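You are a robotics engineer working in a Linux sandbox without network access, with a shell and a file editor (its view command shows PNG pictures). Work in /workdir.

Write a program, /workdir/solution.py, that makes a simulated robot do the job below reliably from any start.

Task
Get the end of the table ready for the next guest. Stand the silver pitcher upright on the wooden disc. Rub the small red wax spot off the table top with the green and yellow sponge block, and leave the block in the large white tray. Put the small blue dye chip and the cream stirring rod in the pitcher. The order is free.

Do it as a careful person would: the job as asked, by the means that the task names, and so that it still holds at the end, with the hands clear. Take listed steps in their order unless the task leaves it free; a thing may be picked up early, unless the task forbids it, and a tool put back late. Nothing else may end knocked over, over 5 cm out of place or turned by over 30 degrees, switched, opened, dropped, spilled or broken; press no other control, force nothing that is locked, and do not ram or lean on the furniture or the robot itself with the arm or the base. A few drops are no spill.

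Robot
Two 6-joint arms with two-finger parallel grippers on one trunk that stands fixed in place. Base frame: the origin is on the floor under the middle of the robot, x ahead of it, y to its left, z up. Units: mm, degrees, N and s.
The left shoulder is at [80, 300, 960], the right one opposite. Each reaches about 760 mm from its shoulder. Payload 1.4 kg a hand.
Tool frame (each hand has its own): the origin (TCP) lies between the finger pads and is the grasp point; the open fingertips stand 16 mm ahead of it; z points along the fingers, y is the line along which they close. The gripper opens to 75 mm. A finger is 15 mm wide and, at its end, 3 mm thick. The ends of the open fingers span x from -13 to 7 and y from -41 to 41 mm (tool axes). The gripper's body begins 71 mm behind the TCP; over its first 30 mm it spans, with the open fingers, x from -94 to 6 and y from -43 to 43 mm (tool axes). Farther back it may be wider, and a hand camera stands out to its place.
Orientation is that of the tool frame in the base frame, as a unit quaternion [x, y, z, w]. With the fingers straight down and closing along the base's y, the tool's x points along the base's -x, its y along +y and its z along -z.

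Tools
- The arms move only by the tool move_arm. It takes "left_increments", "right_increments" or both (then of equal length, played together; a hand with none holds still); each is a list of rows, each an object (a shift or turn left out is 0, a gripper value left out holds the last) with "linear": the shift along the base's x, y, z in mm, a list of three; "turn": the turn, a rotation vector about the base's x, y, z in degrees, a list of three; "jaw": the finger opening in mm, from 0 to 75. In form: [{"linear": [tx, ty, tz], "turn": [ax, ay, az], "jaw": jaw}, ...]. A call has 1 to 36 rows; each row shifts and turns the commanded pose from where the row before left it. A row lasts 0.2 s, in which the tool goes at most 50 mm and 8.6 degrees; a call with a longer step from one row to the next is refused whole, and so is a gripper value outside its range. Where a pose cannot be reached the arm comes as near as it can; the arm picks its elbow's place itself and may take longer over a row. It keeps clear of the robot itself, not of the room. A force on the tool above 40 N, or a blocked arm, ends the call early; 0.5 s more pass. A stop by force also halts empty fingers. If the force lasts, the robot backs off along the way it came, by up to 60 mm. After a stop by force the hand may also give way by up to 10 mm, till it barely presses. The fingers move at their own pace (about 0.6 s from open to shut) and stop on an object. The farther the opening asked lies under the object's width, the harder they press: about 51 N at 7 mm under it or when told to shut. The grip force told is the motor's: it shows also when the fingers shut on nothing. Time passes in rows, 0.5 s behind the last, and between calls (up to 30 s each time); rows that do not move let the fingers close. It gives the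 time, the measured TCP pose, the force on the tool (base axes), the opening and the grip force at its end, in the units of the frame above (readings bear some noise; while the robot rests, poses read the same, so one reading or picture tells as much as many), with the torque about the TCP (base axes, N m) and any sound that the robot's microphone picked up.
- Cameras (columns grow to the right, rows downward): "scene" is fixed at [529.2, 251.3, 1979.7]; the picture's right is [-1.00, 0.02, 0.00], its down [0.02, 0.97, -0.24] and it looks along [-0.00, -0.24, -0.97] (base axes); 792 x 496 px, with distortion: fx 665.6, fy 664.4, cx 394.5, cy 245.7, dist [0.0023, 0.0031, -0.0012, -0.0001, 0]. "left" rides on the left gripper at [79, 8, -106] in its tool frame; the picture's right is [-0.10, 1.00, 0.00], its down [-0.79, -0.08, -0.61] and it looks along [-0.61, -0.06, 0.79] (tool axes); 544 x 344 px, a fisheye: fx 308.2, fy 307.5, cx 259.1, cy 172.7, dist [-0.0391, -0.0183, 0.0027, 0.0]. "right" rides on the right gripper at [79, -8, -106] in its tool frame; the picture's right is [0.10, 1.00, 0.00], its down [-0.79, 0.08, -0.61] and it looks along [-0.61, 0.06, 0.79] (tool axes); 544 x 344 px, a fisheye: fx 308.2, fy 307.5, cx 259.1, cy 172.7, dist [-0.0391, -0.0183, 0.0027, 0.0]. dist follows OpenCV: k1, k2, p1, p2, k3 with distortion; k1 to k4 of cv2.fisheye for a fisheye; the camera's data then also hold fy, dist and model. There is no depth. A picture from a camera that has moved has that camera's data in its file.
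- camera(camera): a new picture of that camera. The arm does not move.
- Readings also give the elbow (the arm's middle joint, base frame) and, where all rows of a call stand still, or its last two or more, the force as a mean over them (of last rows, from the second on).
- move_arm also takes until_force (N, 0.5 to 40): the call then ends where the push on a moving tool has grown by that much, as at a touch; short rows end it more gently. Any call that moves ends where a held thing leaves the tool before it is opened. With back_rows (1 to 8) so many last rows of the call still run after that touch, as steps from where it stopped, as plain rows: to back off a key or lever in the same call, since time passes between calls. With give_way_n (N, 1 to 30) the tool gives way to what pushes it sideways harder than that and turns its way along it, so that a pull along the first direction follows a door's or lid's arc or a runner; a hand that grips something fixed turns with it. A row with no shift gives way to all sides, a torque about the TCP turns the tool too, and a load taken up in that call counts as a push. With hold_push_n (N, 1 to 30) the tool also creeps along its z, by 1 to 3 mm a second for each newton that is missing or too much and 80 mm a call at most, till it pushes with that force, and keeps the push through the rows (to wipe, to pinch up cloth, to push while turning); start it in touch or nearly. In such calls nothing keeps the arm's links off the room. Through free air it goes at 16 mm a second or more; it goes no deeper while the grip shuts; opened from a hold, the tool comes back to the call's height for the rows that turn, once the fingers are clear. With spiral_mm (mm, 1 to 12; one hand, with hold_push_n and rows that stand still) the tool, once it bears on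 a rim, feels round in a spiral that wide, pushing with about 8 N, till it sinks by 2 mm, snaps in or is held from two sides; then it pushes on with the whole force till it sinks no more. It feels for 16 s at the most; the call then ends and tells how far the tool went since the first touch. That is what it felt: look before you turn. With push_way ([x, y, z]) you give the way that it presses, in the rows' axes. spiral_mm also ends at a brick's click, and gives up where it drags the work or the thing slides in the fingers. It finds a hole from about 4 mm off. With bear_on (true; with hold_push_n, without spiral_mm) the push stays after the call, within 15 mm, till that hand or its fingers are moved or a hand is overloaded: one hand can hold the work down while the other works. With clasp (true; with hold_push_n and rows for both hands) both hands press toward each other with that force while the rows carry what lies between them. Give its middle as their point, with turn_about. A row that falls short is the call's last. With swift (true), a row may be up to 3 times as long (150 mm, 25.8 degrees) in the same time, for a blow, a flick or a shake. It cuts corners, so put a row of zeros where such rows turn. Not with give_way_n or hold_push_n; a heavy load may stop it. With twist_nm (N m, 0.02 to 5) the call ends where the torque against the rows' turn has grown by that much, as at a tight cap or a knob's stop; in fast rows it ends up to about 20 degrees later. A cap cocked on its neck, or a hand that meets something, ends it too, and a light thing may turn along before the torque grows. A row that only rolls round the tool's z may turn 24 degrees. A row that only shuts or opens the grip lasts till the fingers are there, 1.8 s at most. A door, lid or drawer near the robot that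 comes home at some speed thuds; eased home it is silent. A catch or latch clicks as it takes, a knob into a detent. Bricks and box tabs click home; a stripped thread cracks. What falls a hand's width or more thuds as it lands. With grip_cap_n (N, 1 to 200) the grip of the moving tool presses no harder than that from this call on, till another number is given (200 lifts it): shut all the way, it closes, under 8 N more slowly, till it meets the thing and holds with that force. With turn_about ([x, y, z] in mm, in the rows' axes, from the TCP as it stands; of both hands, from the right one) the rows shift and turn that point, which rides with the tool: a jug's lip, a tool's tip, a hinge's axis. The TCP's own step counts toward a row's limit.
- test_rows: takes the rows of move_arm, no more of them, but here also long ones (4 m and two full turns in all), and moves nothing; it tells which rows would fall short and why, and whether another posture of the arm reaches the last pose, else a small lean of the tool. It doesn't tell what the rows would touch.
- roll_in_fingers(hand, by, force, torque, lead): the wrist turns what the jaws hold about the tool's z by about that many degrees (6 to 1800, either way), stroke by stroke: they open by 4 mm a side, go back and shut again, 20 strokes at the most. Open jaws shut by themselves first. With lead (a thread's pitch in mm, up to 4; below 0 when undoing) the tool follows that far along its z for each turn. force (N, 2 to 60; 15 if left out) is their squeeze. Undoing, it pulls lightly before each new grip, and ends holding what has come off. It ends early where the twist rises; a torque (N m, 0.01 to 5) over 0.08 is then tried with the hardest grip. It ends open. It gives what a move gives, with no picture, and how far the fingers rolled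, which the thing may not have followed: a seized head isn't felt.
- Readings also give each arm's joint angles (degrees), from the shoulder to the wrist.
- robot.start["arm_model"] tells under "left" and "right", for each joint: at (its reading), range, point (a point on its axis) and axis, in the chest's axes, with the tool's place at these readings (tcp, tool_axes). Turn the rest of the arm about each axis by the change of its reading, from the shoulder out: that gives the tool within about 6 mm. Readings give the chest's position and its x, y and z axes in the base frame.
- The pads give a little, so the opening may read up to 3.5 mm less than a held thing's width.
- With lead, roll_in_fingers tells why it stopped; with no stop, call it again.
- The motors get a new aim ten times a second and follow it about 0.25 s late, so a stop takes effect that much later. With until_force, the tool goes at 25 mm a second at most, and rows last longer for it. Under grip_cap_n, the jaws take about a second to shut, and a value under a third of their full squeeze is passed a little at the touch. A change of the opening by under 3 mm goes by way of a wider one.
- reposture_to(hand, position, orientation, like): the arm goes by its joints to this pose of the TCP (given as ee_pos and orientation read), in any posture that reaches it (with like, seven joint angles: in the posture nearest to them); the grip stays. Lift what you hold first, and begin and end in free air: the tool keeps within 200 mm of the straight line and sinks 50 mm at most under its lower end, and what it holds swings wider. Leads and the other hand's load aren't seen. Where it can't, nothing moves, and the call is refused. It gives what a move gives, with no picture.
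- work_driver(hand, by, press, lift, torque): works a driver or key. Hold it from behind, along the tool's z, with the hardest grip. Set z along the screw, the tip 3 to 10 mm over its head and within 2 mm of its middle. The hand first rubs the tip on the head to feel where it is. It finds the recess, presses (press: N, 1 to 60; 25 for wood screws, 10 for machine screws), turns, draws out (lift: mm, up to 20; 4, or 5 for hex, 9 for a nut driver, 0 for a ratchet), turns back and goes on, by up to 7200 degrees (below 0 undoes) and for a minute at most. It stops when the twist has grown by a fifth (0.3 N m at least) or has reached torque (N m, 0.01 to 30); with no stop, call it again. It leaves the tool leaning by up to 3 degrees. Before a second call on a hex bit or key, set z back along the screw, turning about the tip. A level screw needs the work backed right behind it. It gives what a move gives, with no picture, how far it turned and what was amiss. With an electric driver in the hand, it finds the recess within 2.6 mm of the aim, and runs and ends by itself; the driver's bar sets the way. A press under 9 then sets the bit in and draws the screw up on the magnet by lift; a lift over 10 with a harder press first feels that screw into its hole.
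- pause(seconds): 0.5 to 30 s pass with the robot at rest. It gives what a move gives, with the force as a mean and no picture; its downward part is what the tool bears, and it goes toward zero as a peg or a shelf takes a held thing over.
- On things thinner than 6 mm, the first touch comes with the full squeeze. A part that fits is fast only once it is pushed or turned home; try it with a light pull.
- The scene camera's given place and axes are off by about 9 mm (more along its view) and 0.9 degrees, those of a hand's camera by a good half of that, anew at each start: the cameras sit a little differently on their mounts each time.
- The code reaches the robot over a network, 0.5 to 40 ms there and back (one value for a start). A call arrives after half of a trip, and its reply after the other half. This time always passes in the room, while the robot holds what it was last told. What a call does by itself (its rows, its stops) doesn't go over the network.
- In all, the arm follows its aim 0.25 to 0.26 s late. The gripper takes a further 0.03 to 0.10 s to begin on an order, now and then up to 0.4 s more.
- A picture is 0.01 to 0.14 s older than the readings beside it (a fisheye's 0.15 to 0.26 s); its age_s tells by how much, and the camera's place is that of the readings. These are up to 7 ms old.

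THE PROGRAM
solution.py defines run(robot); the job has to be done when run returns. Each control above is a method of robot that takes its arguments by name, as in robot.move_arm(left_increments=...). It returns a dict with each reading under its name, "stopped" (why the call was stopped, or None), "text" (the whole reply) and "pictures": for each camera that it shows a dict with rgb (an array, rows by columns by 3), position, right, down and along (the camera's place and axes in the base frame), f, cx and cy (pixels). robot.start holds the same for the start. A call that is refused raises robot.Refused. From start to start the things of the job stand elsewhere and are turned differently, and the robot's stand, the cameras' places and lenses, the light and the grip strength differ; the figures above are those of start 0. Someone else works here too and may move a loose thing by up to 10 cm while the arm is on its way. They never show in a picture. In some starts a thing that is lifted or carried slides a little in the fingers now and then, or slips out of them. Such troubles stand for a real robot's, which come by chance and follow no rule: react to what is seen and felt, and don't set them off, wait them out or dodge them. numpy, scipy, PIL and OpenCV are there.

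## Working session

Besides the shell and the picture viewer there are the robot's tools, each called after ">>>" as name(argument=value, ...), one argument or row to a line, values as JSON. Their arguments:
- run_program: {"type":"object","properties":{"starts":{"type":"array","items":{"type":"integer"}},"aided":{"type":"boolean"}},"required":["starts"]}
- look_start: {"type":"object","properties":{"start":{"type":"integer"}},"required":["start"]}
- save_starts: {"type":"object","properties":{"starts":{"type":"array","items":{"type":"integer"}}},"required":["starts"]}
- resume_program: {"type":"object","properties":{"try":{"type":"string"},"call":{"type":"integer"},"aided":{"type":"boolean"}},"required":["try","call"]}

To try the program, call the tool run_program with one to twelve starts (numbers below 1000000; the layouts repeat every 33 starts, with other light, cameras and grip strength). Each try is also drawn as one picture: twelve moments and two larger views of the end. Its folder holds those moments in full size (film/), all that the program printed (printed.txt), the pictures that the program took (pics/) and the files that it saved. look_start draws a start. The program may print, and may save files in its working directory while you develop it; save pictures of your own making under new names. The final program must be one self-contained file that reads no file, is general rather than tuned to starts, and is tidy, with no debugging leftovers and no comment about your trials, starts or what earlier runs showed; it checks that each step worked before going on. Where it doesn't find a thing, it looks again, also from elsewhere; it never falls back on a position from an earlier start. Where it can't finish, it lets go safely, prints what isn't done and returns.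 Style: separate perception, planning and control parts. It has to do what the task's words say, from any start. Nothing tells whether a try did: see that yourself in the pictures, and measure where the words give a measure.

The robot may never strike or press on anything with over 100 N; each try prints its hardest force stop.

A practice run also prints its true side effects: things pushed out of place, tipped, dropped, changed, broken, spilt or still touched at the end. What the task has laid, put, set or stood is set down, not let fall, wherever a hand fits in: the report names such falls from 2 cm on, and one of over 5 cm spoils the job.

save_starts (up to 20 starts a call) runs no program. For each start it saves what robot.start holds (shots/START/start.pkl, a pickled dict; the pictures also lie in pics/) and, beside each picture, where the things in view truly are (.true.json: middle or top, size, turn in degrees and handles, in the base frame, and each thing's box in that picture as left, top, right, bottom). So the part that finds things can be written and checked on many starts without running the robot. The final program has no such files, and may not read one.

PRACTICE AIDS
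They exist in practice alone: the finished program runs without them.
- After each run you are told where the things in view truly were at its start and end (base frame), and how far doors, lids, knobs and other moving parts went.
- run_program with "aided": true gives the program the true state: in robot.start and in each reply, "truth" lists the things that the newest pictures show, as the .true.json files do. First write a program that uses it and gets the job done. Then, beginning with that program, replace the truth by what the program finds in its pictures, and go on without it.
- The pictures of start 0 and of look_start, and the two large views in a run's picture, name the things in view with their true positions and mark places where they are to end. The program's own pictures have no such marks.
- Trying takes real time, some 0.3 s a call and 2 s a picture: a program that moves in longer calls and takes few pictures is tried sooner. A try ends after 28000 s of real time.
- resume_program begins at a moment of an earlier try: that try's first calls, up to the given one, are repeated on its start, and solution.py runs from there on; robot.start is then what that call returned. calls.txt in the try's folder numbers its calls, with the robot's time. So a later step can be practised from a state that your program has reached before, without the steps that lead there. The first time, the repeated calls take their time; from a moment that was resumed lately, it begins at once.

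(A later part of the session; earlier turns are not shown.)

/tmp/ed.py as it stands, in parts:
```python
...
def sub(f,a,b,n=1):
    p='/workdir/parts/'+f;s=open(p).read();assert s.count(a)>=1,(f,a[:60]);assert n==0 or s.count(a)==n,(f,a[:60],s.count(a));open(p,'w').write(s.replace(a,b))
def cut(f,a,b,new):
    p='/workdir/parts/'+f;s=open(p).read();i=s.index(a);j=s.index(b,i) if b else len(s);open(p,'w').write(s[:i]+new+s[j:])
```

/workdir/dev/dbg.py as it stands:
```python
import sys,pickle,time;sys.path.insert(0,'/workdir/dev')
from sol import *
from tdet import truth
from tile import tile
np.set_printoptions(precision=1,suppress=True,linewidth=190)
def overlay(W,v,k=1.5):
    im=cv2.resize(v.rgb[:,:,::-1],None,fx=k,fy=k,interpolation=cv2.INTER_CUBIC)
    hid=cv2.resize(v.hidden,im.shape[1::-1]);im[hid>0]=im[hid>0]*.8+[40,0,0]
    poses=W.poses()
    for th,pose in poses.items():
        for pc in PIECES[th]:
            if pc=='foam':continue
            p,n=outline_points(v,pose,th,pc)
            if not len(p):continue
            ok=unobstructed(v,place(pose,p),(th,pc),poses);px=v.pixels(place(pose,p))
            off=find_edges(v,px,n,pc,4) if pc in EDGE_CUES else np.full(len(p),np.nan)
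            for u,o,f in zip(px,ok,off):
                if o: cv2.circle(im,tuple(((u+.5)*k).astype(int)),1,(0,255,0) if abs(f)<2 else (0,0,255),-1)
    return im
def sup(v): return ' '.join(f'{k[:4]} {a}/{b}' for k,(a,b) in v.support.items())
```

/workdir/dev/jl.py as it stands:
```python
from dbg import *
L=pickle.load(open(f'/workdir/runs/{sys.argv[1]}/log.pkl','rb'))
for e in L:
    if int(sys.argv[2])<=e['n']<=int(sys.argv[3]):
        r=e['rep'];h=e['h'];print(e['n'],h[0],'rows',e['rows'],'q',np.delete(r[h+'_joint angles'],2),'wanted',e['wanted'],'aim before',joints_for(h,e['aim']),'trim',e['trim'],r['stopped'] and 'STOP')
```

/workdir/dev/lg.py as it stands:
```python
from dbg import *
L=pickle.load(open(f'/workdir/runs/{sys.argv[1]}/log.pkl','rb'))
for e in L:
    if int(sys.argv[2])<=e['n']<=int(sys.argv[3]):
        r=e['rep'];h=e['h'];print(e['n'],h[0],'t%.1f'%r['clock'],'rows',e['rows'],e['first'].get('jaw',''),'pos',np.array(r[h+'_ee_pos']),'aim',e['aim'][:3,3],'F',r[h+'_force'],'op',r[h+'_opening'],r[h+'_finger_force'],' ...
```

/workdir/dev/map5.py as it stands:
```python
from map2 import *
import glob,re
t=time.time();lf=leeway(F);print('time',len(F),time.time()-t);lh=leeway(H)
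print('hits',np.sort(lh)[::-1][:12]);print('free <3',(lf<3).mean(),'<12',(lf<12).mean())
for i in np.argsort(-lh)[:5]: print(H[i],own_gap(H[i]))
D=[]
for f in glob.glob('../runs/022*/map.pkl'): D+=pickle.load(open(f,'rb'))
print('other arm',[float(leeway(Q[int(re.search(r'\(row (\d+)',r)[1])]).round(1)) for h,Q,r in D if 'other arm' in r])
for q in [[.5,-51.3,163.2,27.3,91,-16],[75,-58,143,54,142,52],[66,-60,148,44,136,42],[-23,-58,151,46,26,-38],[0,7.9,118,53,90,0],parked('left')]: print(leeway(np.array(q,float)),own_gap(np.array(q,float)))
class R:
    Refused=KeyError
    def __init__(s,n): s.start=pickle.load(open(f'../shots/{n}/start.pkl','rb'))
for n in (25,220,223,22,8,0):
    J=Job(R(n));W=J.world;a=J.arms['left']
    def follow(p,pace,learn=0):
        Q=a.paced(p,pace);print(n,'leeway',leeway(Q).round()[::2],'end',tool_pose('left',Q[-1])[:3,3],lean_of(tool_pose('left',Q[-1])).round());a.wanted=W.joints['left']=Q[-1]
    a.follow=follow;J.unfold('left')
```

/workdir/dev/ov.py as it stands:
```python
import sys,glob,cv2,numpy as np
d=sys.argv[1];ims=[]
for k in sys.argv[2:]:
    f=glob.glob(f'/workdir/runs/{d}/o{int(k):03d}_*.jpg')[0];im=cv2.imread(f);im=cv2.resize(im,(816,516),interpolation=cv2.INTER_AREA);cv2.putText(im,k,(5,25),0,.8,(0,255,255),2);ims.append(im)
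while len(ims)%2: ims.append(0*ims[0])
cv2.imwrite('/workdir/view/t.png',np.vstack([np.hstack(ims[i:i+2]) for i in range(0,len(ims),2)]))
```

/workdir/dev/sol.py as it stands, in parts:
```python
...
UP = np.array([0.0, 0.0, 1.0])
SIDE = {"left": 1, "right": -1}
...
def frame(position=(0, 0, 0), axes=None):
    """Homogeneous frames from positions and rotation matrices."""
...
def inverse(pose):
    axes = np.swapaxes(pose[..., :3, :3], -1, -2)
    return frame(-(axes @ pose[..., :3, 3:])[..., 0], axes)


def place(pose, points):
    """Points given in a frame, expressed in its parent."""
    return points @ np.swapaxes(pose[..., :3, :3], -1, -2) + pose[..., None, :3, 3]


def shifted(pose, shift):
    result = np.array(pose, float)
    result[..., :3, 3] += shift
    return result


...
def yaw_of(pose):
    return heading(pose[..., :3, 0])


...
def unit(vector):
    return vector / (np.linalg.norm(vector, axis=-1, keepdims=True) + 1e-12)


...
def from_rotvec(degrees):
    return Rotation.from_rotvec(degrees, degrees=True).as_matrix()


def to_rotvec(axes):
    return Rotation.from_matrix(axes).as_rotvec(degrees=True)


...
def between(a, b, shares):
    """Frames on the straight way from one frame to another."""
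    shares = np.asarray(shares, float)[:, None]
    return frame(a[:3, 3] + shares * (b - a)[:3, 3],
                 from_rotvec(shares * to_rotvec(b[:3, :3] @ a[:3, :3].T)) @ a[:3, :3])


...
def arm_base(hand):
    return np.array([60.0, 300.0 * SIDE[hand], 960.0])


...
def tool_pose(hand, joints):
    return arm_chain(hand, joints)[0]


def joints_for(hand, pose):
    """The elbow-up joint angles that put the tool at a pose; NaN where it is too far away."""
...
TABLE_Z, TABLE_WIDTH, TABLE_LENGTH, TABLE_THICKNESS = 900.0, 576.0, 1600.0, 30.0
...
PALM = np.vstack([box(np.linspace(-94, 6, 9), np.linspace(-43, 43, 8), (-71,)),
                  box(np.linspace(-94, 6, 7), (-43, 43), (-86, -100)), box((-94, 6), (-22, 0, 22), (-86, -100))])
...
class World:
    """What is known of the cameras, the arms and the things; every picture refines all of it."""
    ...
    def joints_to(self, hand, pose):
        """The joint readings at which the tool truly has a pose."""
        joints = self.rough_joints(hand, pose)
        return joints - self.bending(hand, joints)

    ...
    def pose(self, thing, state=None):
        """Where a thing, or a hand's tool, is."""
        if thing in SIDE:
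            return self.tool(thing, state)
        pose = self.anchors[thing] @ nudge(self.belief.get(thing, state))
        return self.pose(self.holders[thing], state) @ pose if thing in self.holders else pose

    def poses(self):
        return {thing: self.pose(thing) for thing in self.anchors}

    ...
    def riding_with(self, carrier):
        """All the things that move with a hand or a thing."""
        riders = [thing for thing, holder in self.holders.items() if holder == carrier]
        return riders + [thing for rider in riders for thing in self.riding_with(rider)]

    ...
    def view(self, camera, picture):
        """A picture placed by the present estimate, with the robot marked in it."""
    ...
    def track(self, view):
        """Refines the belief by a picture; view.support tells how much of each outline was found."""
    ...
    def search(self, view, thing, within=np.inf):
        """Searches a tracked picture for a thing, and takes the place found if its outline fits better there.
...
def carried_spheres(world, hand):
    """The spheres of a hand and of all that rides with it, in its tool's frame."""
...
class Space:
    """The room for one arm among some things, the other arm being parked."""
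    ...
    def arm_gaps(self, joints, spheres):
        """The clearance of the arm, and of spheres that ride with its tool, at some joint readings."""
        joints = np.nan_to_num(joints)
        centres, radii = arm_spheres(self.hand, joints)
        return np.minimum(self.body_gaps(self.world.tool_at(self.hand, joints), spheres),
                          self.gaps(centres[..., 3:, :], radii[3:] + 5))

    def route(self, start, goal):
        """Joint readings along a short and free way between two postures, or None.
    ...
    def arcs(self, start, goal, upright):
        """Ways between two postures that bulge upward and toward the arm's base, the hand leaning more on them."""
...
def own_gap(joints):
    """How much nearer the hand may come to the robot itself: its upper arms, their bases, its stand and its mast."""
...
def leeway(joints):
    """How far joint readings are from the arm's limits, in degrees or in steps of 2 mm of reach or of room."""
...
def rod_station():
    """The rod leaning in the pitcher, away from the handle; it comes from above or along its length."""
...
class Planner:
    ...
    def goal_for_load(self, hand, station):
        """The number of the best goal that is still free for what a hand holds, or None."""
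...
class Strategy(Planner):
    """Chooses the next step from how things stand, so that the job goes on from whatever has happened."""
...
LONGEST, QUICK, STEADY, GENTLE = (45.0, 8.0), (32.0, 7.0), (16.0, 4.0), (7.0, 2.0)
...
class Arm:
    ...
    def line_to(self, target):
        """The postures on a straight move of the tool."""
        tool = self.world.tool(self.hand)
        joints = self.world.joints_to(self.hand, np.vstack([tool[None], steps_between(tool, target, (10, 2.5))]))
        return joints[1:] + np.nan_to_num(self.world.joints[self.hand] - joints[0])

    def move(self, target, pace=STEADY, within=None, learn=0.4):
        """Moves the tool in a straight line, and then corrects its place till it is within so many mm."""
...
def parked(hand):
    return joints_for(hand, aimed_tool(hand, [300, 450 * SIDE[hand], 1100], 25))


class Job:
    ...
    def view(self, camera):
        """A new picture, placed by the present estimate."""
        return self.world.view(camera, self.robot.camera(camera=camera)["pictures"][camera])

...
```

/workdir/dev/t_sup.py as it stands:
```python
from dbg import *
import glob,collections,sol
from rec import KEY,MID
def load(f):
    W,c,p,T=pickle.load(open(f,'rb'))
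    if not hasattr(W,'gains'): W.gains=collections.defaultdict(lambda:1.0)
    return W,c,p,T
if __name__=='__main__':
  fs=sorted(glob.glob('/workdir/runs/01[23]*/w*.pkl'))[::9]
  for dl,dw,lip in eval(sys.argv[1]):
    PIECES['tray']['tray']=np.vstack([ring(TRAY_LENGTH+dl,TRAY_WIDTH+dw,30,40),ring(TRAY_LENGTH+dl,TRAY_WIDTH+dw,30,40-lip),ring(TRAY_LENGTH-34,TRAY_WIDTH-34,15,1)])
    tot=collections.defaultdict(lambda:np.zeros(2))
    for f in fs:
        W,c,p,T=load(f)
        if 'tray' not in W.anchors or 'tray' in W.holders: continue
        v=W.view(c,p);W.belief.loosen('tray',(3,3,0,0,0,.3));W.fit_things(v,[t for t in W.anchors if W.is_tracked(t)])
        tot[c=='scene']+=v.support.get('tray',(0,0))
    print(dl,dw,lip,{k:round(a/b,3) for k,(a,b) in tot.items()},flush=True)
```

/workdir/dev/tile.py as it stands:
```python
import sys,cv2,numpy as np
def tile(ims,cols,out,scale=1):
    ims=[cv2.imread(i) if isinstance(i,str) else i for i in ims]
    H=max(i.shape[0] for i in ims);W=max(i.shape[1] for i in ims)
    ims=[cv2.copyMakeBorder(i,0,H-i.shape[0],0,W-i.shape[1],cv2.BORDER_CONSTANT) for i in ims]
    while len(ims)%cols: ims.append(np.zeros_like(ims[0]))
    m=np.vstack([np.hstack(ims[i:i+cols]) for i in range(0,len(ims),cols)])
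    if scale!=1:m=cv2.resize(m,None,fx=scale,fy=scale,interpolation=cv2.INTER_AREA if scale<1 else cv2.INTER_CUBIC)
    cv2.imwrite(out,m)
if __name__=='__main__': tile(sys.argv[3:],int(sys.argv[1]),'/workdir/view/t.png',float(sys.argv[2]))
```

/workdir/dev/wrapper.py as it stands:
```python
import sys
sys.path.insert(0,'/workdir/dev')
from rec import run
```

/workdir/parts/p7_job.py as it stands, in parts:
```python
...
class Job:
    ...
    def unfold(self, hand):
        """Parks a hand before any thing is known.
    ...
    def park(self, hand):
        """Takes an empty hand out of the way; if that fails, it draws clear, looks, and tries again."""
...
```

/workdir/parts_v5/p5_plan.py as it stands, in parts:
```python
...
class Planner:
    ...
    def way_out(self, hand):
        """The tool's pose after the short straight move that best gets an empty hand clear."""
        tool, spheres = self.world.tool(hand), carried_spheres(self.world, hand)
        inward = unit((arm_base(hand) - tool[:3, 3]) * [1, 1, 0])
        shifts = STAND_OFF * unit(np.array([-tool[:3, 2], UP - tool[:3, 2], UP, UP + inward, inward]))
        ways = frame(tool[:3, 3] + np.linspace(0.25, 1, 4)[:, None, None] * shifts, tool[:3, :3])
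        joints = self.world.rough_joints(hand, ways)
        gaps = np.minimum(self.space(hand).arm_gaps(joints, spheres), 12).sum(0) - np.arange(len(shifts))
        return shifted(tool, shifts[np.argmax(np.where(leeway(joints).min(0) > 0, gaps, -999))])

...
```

```bash
cd /workdir/dev; python3 jl.py 024_start24511 0 12 2>&1 | cut -c1-220 | head -30; grep -v "NOTE None" ../runs/024_start40131/full.txt | sed -n '/STEP #131/,/STEP #159/p' | cut -c1-190; grep -v "NOTE None" ../runs/024_start40203/full.txt | grep "STEP\|after:" | cut -c1-200
```

```text
1 l rows 11 q [  0.5 -51.4 163.2  27.3  91.  -16. ] wanted [ -0.2 -13.3 139.1  45.6  90.1 -16.3] aim before [  0.4 -51.4 163.3  27.2  90.9 -16.1] trim [0. 0. 0. 0. 0. 0.] None
2 r rows 13 q [-31.6  -5.4  82.6  77.9  90.5   0.3] wanted [-32.   -5.2  82.2  78.   90.    0. ] aim before [ -0.1   7.2 117.9  53.8  88.7  -0.4] trim [0. 0. 0. 0. 0. 0.] None
4 l rows 12 q [  0.5 -51.4 163.2  27.3  91.  -16. ] wanted [-32.   -5.2  82.2  78.   90.    0. ] aim before [  0.3 -50.8 162.7  27.7  90.7 -16.3] trim [0. 0. 0. 0. 0. 0.] None
5 l rows 3 q [  0.7 -52.2 163.4  27.2  91.5 -16.1] wanted [  0.5 -51.4 163.2  27.3  91.  -16. ] aim before [  0.3 -50.8 162.7  27.7  90.7 -15.7] trim [0. 0. 0. 0. 0. 0.] None
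6 l rows 4 q [  0.9 -53.  163.4  27.1  91.9 -16.3] wanted [  0.7 -52.2 163.4  27.2  91.5 -16.1] aim before [  0.5 -51.4 163.2  27.3  91.  -16. ] trim [0. 0. 0. 0. 0. 0.] None
7 l rows 10 q [  0.9 -54.1 163.5  28.1  91.9 -16.3] wanted [  1.9 -64.2 156.9  44.9  92.5 -15.6] aim before [  0.7 -52.2 163.4  27.2  91.5 -16.1] trim [0. 0. 0. 0. 0. 0.] None
9 l rows 11 q [  0.8 -54.1 163.5  28.1  91.9 -16.3] wanted [-32.   -5.2  82.2  78.   90.    0. ] aim before [  1.1 -54.7 163.   28.5  92.2 -16. ] trim [0. 0. 0. 0. 0. 0.] None
10 l rows 3 q [  0.9 -54.8 163.5  28.   92.3 -17. ] wanted [  0.8 -54.1 163.5  28.1  91.9 -16.3] aim before [  0.6 -53.5 163.   28.5  91.6 -16. ] trim [0. 0. 0. 0. 0. 0.] None
11 l rows 4 q [  1.  -55.9 163.6  27.9  92.6 -17.5] wanted [  0.9 -54.8 163.5  28.   92.3 -17. ] aim before [  0.8 -54.1 163.5  28.1  91.9 -16.3] trim [0. 0. 0. 0. 0. 0.] None
12 l rows 10 q [  1.1 -57.7 163.   30.2  93.  -18. ] wanted [  2.5 -66.9 157.   45.7  93.6 -16.4] aim before [  0.9 -54.8 163.5  28.   92.3 -17. ] trim [0. 0. 0. 0. 0. 0.] None
STEP #131 t264 rod>pitcher 0.5 l/24
  45 #134 t274 left tabl 34/56 tray 0/6 rod 43/48 pitc 39/47 | pit(-4,3,-0) dis(-5,5,-0) tra(-2,7,0) rod(-3,2,0) spo(-1,6,0)
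  46 #135 t274 scene tabl 89/90 tray 56/56 rod 41/42 pitc 60/62 spon 34/34 | pit(-4,3,-0) dis(-5,5,-0) tra(-2,7,0) rod(-3,2,0) spo(-1,6,0)
  47 #137 t276 left tabl 31/57 tray 0/4 rod 46/48 pitc 36/46 | pit(-4,3,-0) dis(-5,4,-0) tra(-2,7,0) rod(-3,1,0) spo(-1,6,0)
  48 #138 t276 scene tabl 87/89 tray 56/56 rod 36/37 pitc 60/62 spon 34/34 | pit(-4,3,-0) dis(-5,4,-0) tra(-2,7,0) rod(-3,1,0) spo(-1,6,0)
     grip err [-1.5 -0.5 -0.4] 0.3 force [-0.9  0.3  1.7]
  49 #143 t285 left tabl 45/54 tray 0/10 pitc 39/42 rod 17/20 | pit(-5,3,-0) dis(-6,5,-0) tra(-2,7,0) rod(-3,-3,0) spo(-1,6,0)
     held rod 14.7 37.4 [-0.9  0.5  0.4 -0.2 -0.3 -0.2]
  50 #145 t292 left tabl 43/44 tray 8/8 pitc 17/24 rod 13/19 | pit(-4,4,-0) dis(-5,5,-0) tra(-2,7,0) rod(-3,3,-2) spo(-1,6,0)
     held rod 14.7 36.7 [-0.9  0.6  0.5 -0.2 -0.1 -0.2]
  51 #146 t292 scene tabl 70/71 tray 56/56 pitc 60/62 spon 34/34 | pit(-5,3,-0) dis(-5,5,-0) tra(-2,7,0) rod(-3,3,-2) spo(-1,6,0)
     held rod 14.7 36.7 [-0.9  0.6  0.5 -0.2 -0.1 -0.2]
With the rod: the left arm has no free way.
   RECOVER #146 the left arm has no free way
  52 #149 t302 left tabl 85/86 tray 2/3 pitc 35/41 rod 14/20 | pit(-5,4,-0) dis(-5,4,-0) tra(-2,7,0) rod(-0,1,1) spo(-1,6,0)
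     held rod 14.7 36.9 [-1.3  0.4  0.1 -0.1 -0.2  0. ]
  53 #150 t302 scene tabl 80/81 tray 56/56 pitc 53/62 spon 34/34 rod 11/17 | pit(-5,4,-0) dis(-5,4,-0) tra(-2,7,0) rod(0,2,1) spo(-1,6,0)
     held rod 14.7 36.9 [-1.3  0.2  0.3 -0.1 -0.1  0.2]
  54 #159 t318 scene tabl 91/92 tray 56/56 pitc 53/62 spon 34/34 rod 46/54 | pit(-5,3,-0) dis(-5,4,-0) tra(-2,6,0) rod(-2,2,0) spo(-1,6,0)
   after: pit(-5,3,-0) dis(-5,4,-0) tra(-2,6,0) rod(-2,2,0) spo(-1,6,0) inside {'chip'} wax 0 
STEP #159 t318 rod>pitcher 1.2 l/24
STEP #14 t31 sponge>wax>table 0.3 r/10
   after: pit(4,2,-0) dis(6,0,-0) tra(5,2,0) chi(5,1,0) rod(5,1,-0) spo(7,-0,-0) inside set() wax 0 
STEP #46 t96 pitcher>table 0.4 r/48+10
   after: pit(5,3,-0) dis(7,-0,-0) tra(5,3,0) chi(6,2,0) rod(6,1,-0) spo(8,0,-0) inside set() wax 0 
STEP #76 t162 chip>pitcher 0.4 r/30
   after: pit(5,3,-0) dis(7,0,-0) tra(4,2,0) rod(6,2,-0) spo(7,1,-0) inside {'chip'} wax 0 
STEP #111 t232 pitcher>disc 0.0 l/48
   after: pit(9,-0,-0) dis(7,0,-0) tra(4,2,0) rod(6,2,-0) spo(7,1,-0) inside {'chip'} wax 0 offdisc 34
STEP #142 t297 sponge>tray 1.2 r/38
   after: pit(9,1,-0) dis(7,2,-1) tra(5,3,0) rod(7,2,0) spo(5,2,0) inside {'chip'} wax 0 
STEP #170 t351 pitcher>disc 0.0 l/62H
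   after: pit(3,1,-1) dis(6,2,-1) tra(4,4,0) rod(5,1,0) spo(4,3,0) inside {'chip'} wax 0 offdisc 1
STEP #203 t409 rod>pitcher 0.8 l/38
   after: pit(2,0,-0) dis(6,2,-1) tra(4,5,0) rod(-13,-7,7) spo(4,3,0) inside {'chip', 'rod'} wax 0 
```

```bash
cd /workdir; cat > dev/exp_rows.py <<'E'
from dbg import *
import re
def rows_of(poses):
    return [{"linear": (b - a)[:3, 3].tolist(), "turn": to_rotvec(b[:3, :3] @ a[:3, :3].T).tolist()} for a, b in zip(poses, poses[1:])]
def run(robot):
    W=World(robot.start);T=W.told['left'];q0=joints_for('left',T)
    def test(P):
        r=robot.test_rows(left_increments=rows_of(P))['text'];m=re.search(r'short: row ([\d, ]+)',r);return 'ok' if not m else m[1].replace(', ',',').strip()[:12]
    for out in (0,15,30,45,60,80):
        o=[]
        for up in (0,20,50):
            for un in (0,15,30):
                A=frame(T[:3,3]+[out,0,up],from_rotvec(un*unit(np.cross(UP,T[:3,2])))@T[:3,:3]);B=shifted(A,(990-A[2,3])*UP)
                o.append(f'u{up}t{un}:'+test(np.vstack([between(T,A,np.linspace(0,1,11)),between(A,B,np.linspace(0,1,11))[1:]])))
        print(out,' '.join(o))
    Q=np.linspace(q0,parked('left'),37);P=tool_pose('left',Q);P[0]=T;print('joint line',test(P),P[:12:2,:3,3].round().tolist())
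E
cat > solution.py <<'E'
import sys
sys.path.insert(0,'/workdir/dev')
from exp_rows import run
E
```

```text
(no output)
```

>>> run_program(
  starts=[24511,21439],
  aided=true,
)

```text
start 24511: the program ran to its end; ended at 1 s after 55 calls; force stops 0; side effects: bench sponge is still touched; picture: runs/025_start24511/film.png
truly, at the start (base frame, mm): pouring pitcher middle [641.0, -114.0, 960.0], turned 99.0 degrees; large wooden lid middle [711.0, 180.0, 907.0], turned 12.0 degrees; sponge middle [430.0, -255.0, 929.0]; work tray middle [754.0, -158.0, 920.0], turned 89.0 degrees; dye chip middle [461.0, 190.0, 906.0], turned 59.0 degrees; stirring rod middle [397.0, 207.0, 907.0], turned 180.0 degrees
truly, at the end (base frame, mm): pouring pitcher middle [641.0, -114.0, 960.0], turned 99.0 degrees; large wooden lid middle [711.0, 180.0, 907.0], turned 12.0 degrees; sponge middle [430.0, -255.0, 929.0]; work tray middle [754.0, -158.0, 920.0], turned 89.0 degrees; dye chip middle [461.0, 190.0, 906.0], turned 59.0 degrees; stirring rod middle [397.0, 207.0, 907.0], turned 180.0 degrees
0 u0t0:11,12,13,14, u0t15:11,12,13,14, u0t30:1,2,3,4,5,6, u20t0:11,12,13,14, u20t15:11,12,13,14, u20t30:1,2,3,4,5,6, u50t0:1,2,3,4,5,6, u50t15:1,2,3,4,5,6, u50t30:1,2,3,4,5,6,
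15 u0t0:12,13,14,15, u0t15:11,12,13,14, u0t30:1,2,3,4,5,6, u20t0:11,12,13,14, u20t15:11,12,13,14, u20t30:1,2,3,4,5,6, u50t0:1,2,3,4,5,6, u50t15:1,2,3,4,5,6, u50t30:1,2,3,4,5,6,
30 u0t0:ok u0t15:2,4,5,6,8,10 u0t30:1,2,3,4,5,6, u20t0:2 u20t15:1,2,3,4,5,6, u20t30:1,2,3,4,5,6, u50t0:1,2,3,4,5,6, u50t15:1,2,3,4,5,6, u50t30:1,2,3,4,5,6,
45 u0t0:ok u0t15:1 u0t30:1,2,3,4,5,6, u20t0:ok u20t15:1,2,3,4,5,6, u20t30:1,2,3,4,5,6, u50t0:1,2,3,4,5,6, u50t15:1,2,3,4,5,6, u50t30:1,2,3,4,5,6,
60 u0t0:ok u0t15:ok u0t30:1,2,3,4,5,6, u20t0:ok u20t15:1,2,3,4,5,6, u20t30:1,2,3,4,5,6, u50t0:1,2,3,4,5,6, u50t15:1,2,3,4,5,6, u50t30:1,2,3,4,5,6,
80 u0t0:ok u0t15:ok u0t30:ok u20t0:ok u20t15:ok u20t30:1,2,3,4,5,6, u50t0:ok u50t15:1,2,3,4,5,6, u50t30:1,2,3,4,5,6,
joint line 1,2,3,4,5,6, [[249.0, 313.0, 880.0], [253.0, 319.0, 895.0], [258.0, 324.0, 911.0], [263.0, 330.0, 926.0], [267.0, 336.0, 940.0], [272.0, 343.0, 955.0]]

start 21439: the program ran to its end; ended at 2 s after 55 calls; force stops 0; side effects: none; picture: runs/025_start21439/film.png
truly, at the start (base frame, mm): pouring pitcher middle [616.0, -197.0, 960.0], turned 100.0 degrees; large wooden lid middle [707.0, 3.0, 907.0], turned -118.0 degrees; sponge middle [424.0, -284.0, 916.0]; work tray middle [730.0, -240.0, 920.0], turned 90.0 degrees; dye chip middle [527.0, 4.0, 906.0], turned -3.0 degrees; stirring rod middle [397.0, 157.0, 907.0], turned 180.0 degrees
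truly, at the end (base frame, mm): pouring pitcher middle [616.0, -197.0, 960.0], turned 100.0 degrees; large wooden lid middle [707.0, 3.0, 907.0], turned -118.0 degrees; sponge middle [424.0, -284.0, 916.0]; work tray middle [730.0, -240.0, 920.0], turned 90.0 degrees; dye chip middle [527.0, 4.0, 906.0], turned -3.0 degrees; stirring rod middle [397.0, 157.0, 907.0], turned 180.0 degrees
0 u0t0:11,12,13,14, u0t15:11,12,13,14, u0t30:2,3,4,5,6,7, u20t0:11,12,13,14, u20t15:11,12,13,14, u20t30:2,4,5,6,7,8, u50t0:1,2,3,4,5,6, u50t15:1,2,3,4,5,6, u50t30:1,2,3,4,5,6,
15 u0t0:11,12,13,14, u0t15:11,12,13,14, u0t30:2,3,4,5,6,7, u20t0:11,12,13,14, u20t15:11,12,13,14, u20t30:2,3,4,5,6,7, u50t0:1,2,3,4,5,6, u50t15:1,2,3,4,5,6, u50t30:1,2,3,4,5,6,
30 u0t0:ok u0t15:2,4,5,6,8,10 u0t30:2,3,4,5,6,7, u20t0:4,5,6,7,8,9, u20t15:2,3,4,5,6,7, u20t30:2,3,4,5,6,7, u50t0:1,2,3,4,5,6, u50t15:1,2,3,4,5,6, u50t30:1,2,3,4,5,6,
45 u0t0:ok u0t15:2,3,4,5,6,7, u0t30:1,2,3,4,5,6, u20t0:ok u20t15:1,2,3,4,5,6, u20t30:1,2,3,4,5,6, u50t0:1,2,3,4,5,6, u50t15:1,2,3,4,5,6, u50t30:1,2,3,4,5,6,
60 u0t0:ok u0t15:ok u0t30:1,2,3,4,5,6, u20t0:ok u20t15:1,2,3,4,5,6, u20t30:1,2,3,4,5,6, u50t0:1,2,3,4,5,6, u50t15:1,2,3,4,5,6, u50t30:1,2,3,4,5,6,
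80 u0t0:ok u0t15:ok u0t30:1,2,3,4,5,6, u20t0:ok u20t15:1 u20t30:1,2,3,4,5,6, u50t0:2 u50t15:1,2,3,4,5,6, u50t30:1,2,3,4,5,6,
joint line 1,2,3,4,5,6, [[239.0, 314.0, 871.0], [244.0, 318.0, 887.0], [249.0, 324.0, 903.0], [254.0, 329.0, 919.0], [259.0, 335.0, 934.0], [264.0, 342.0, 949.0]]
```

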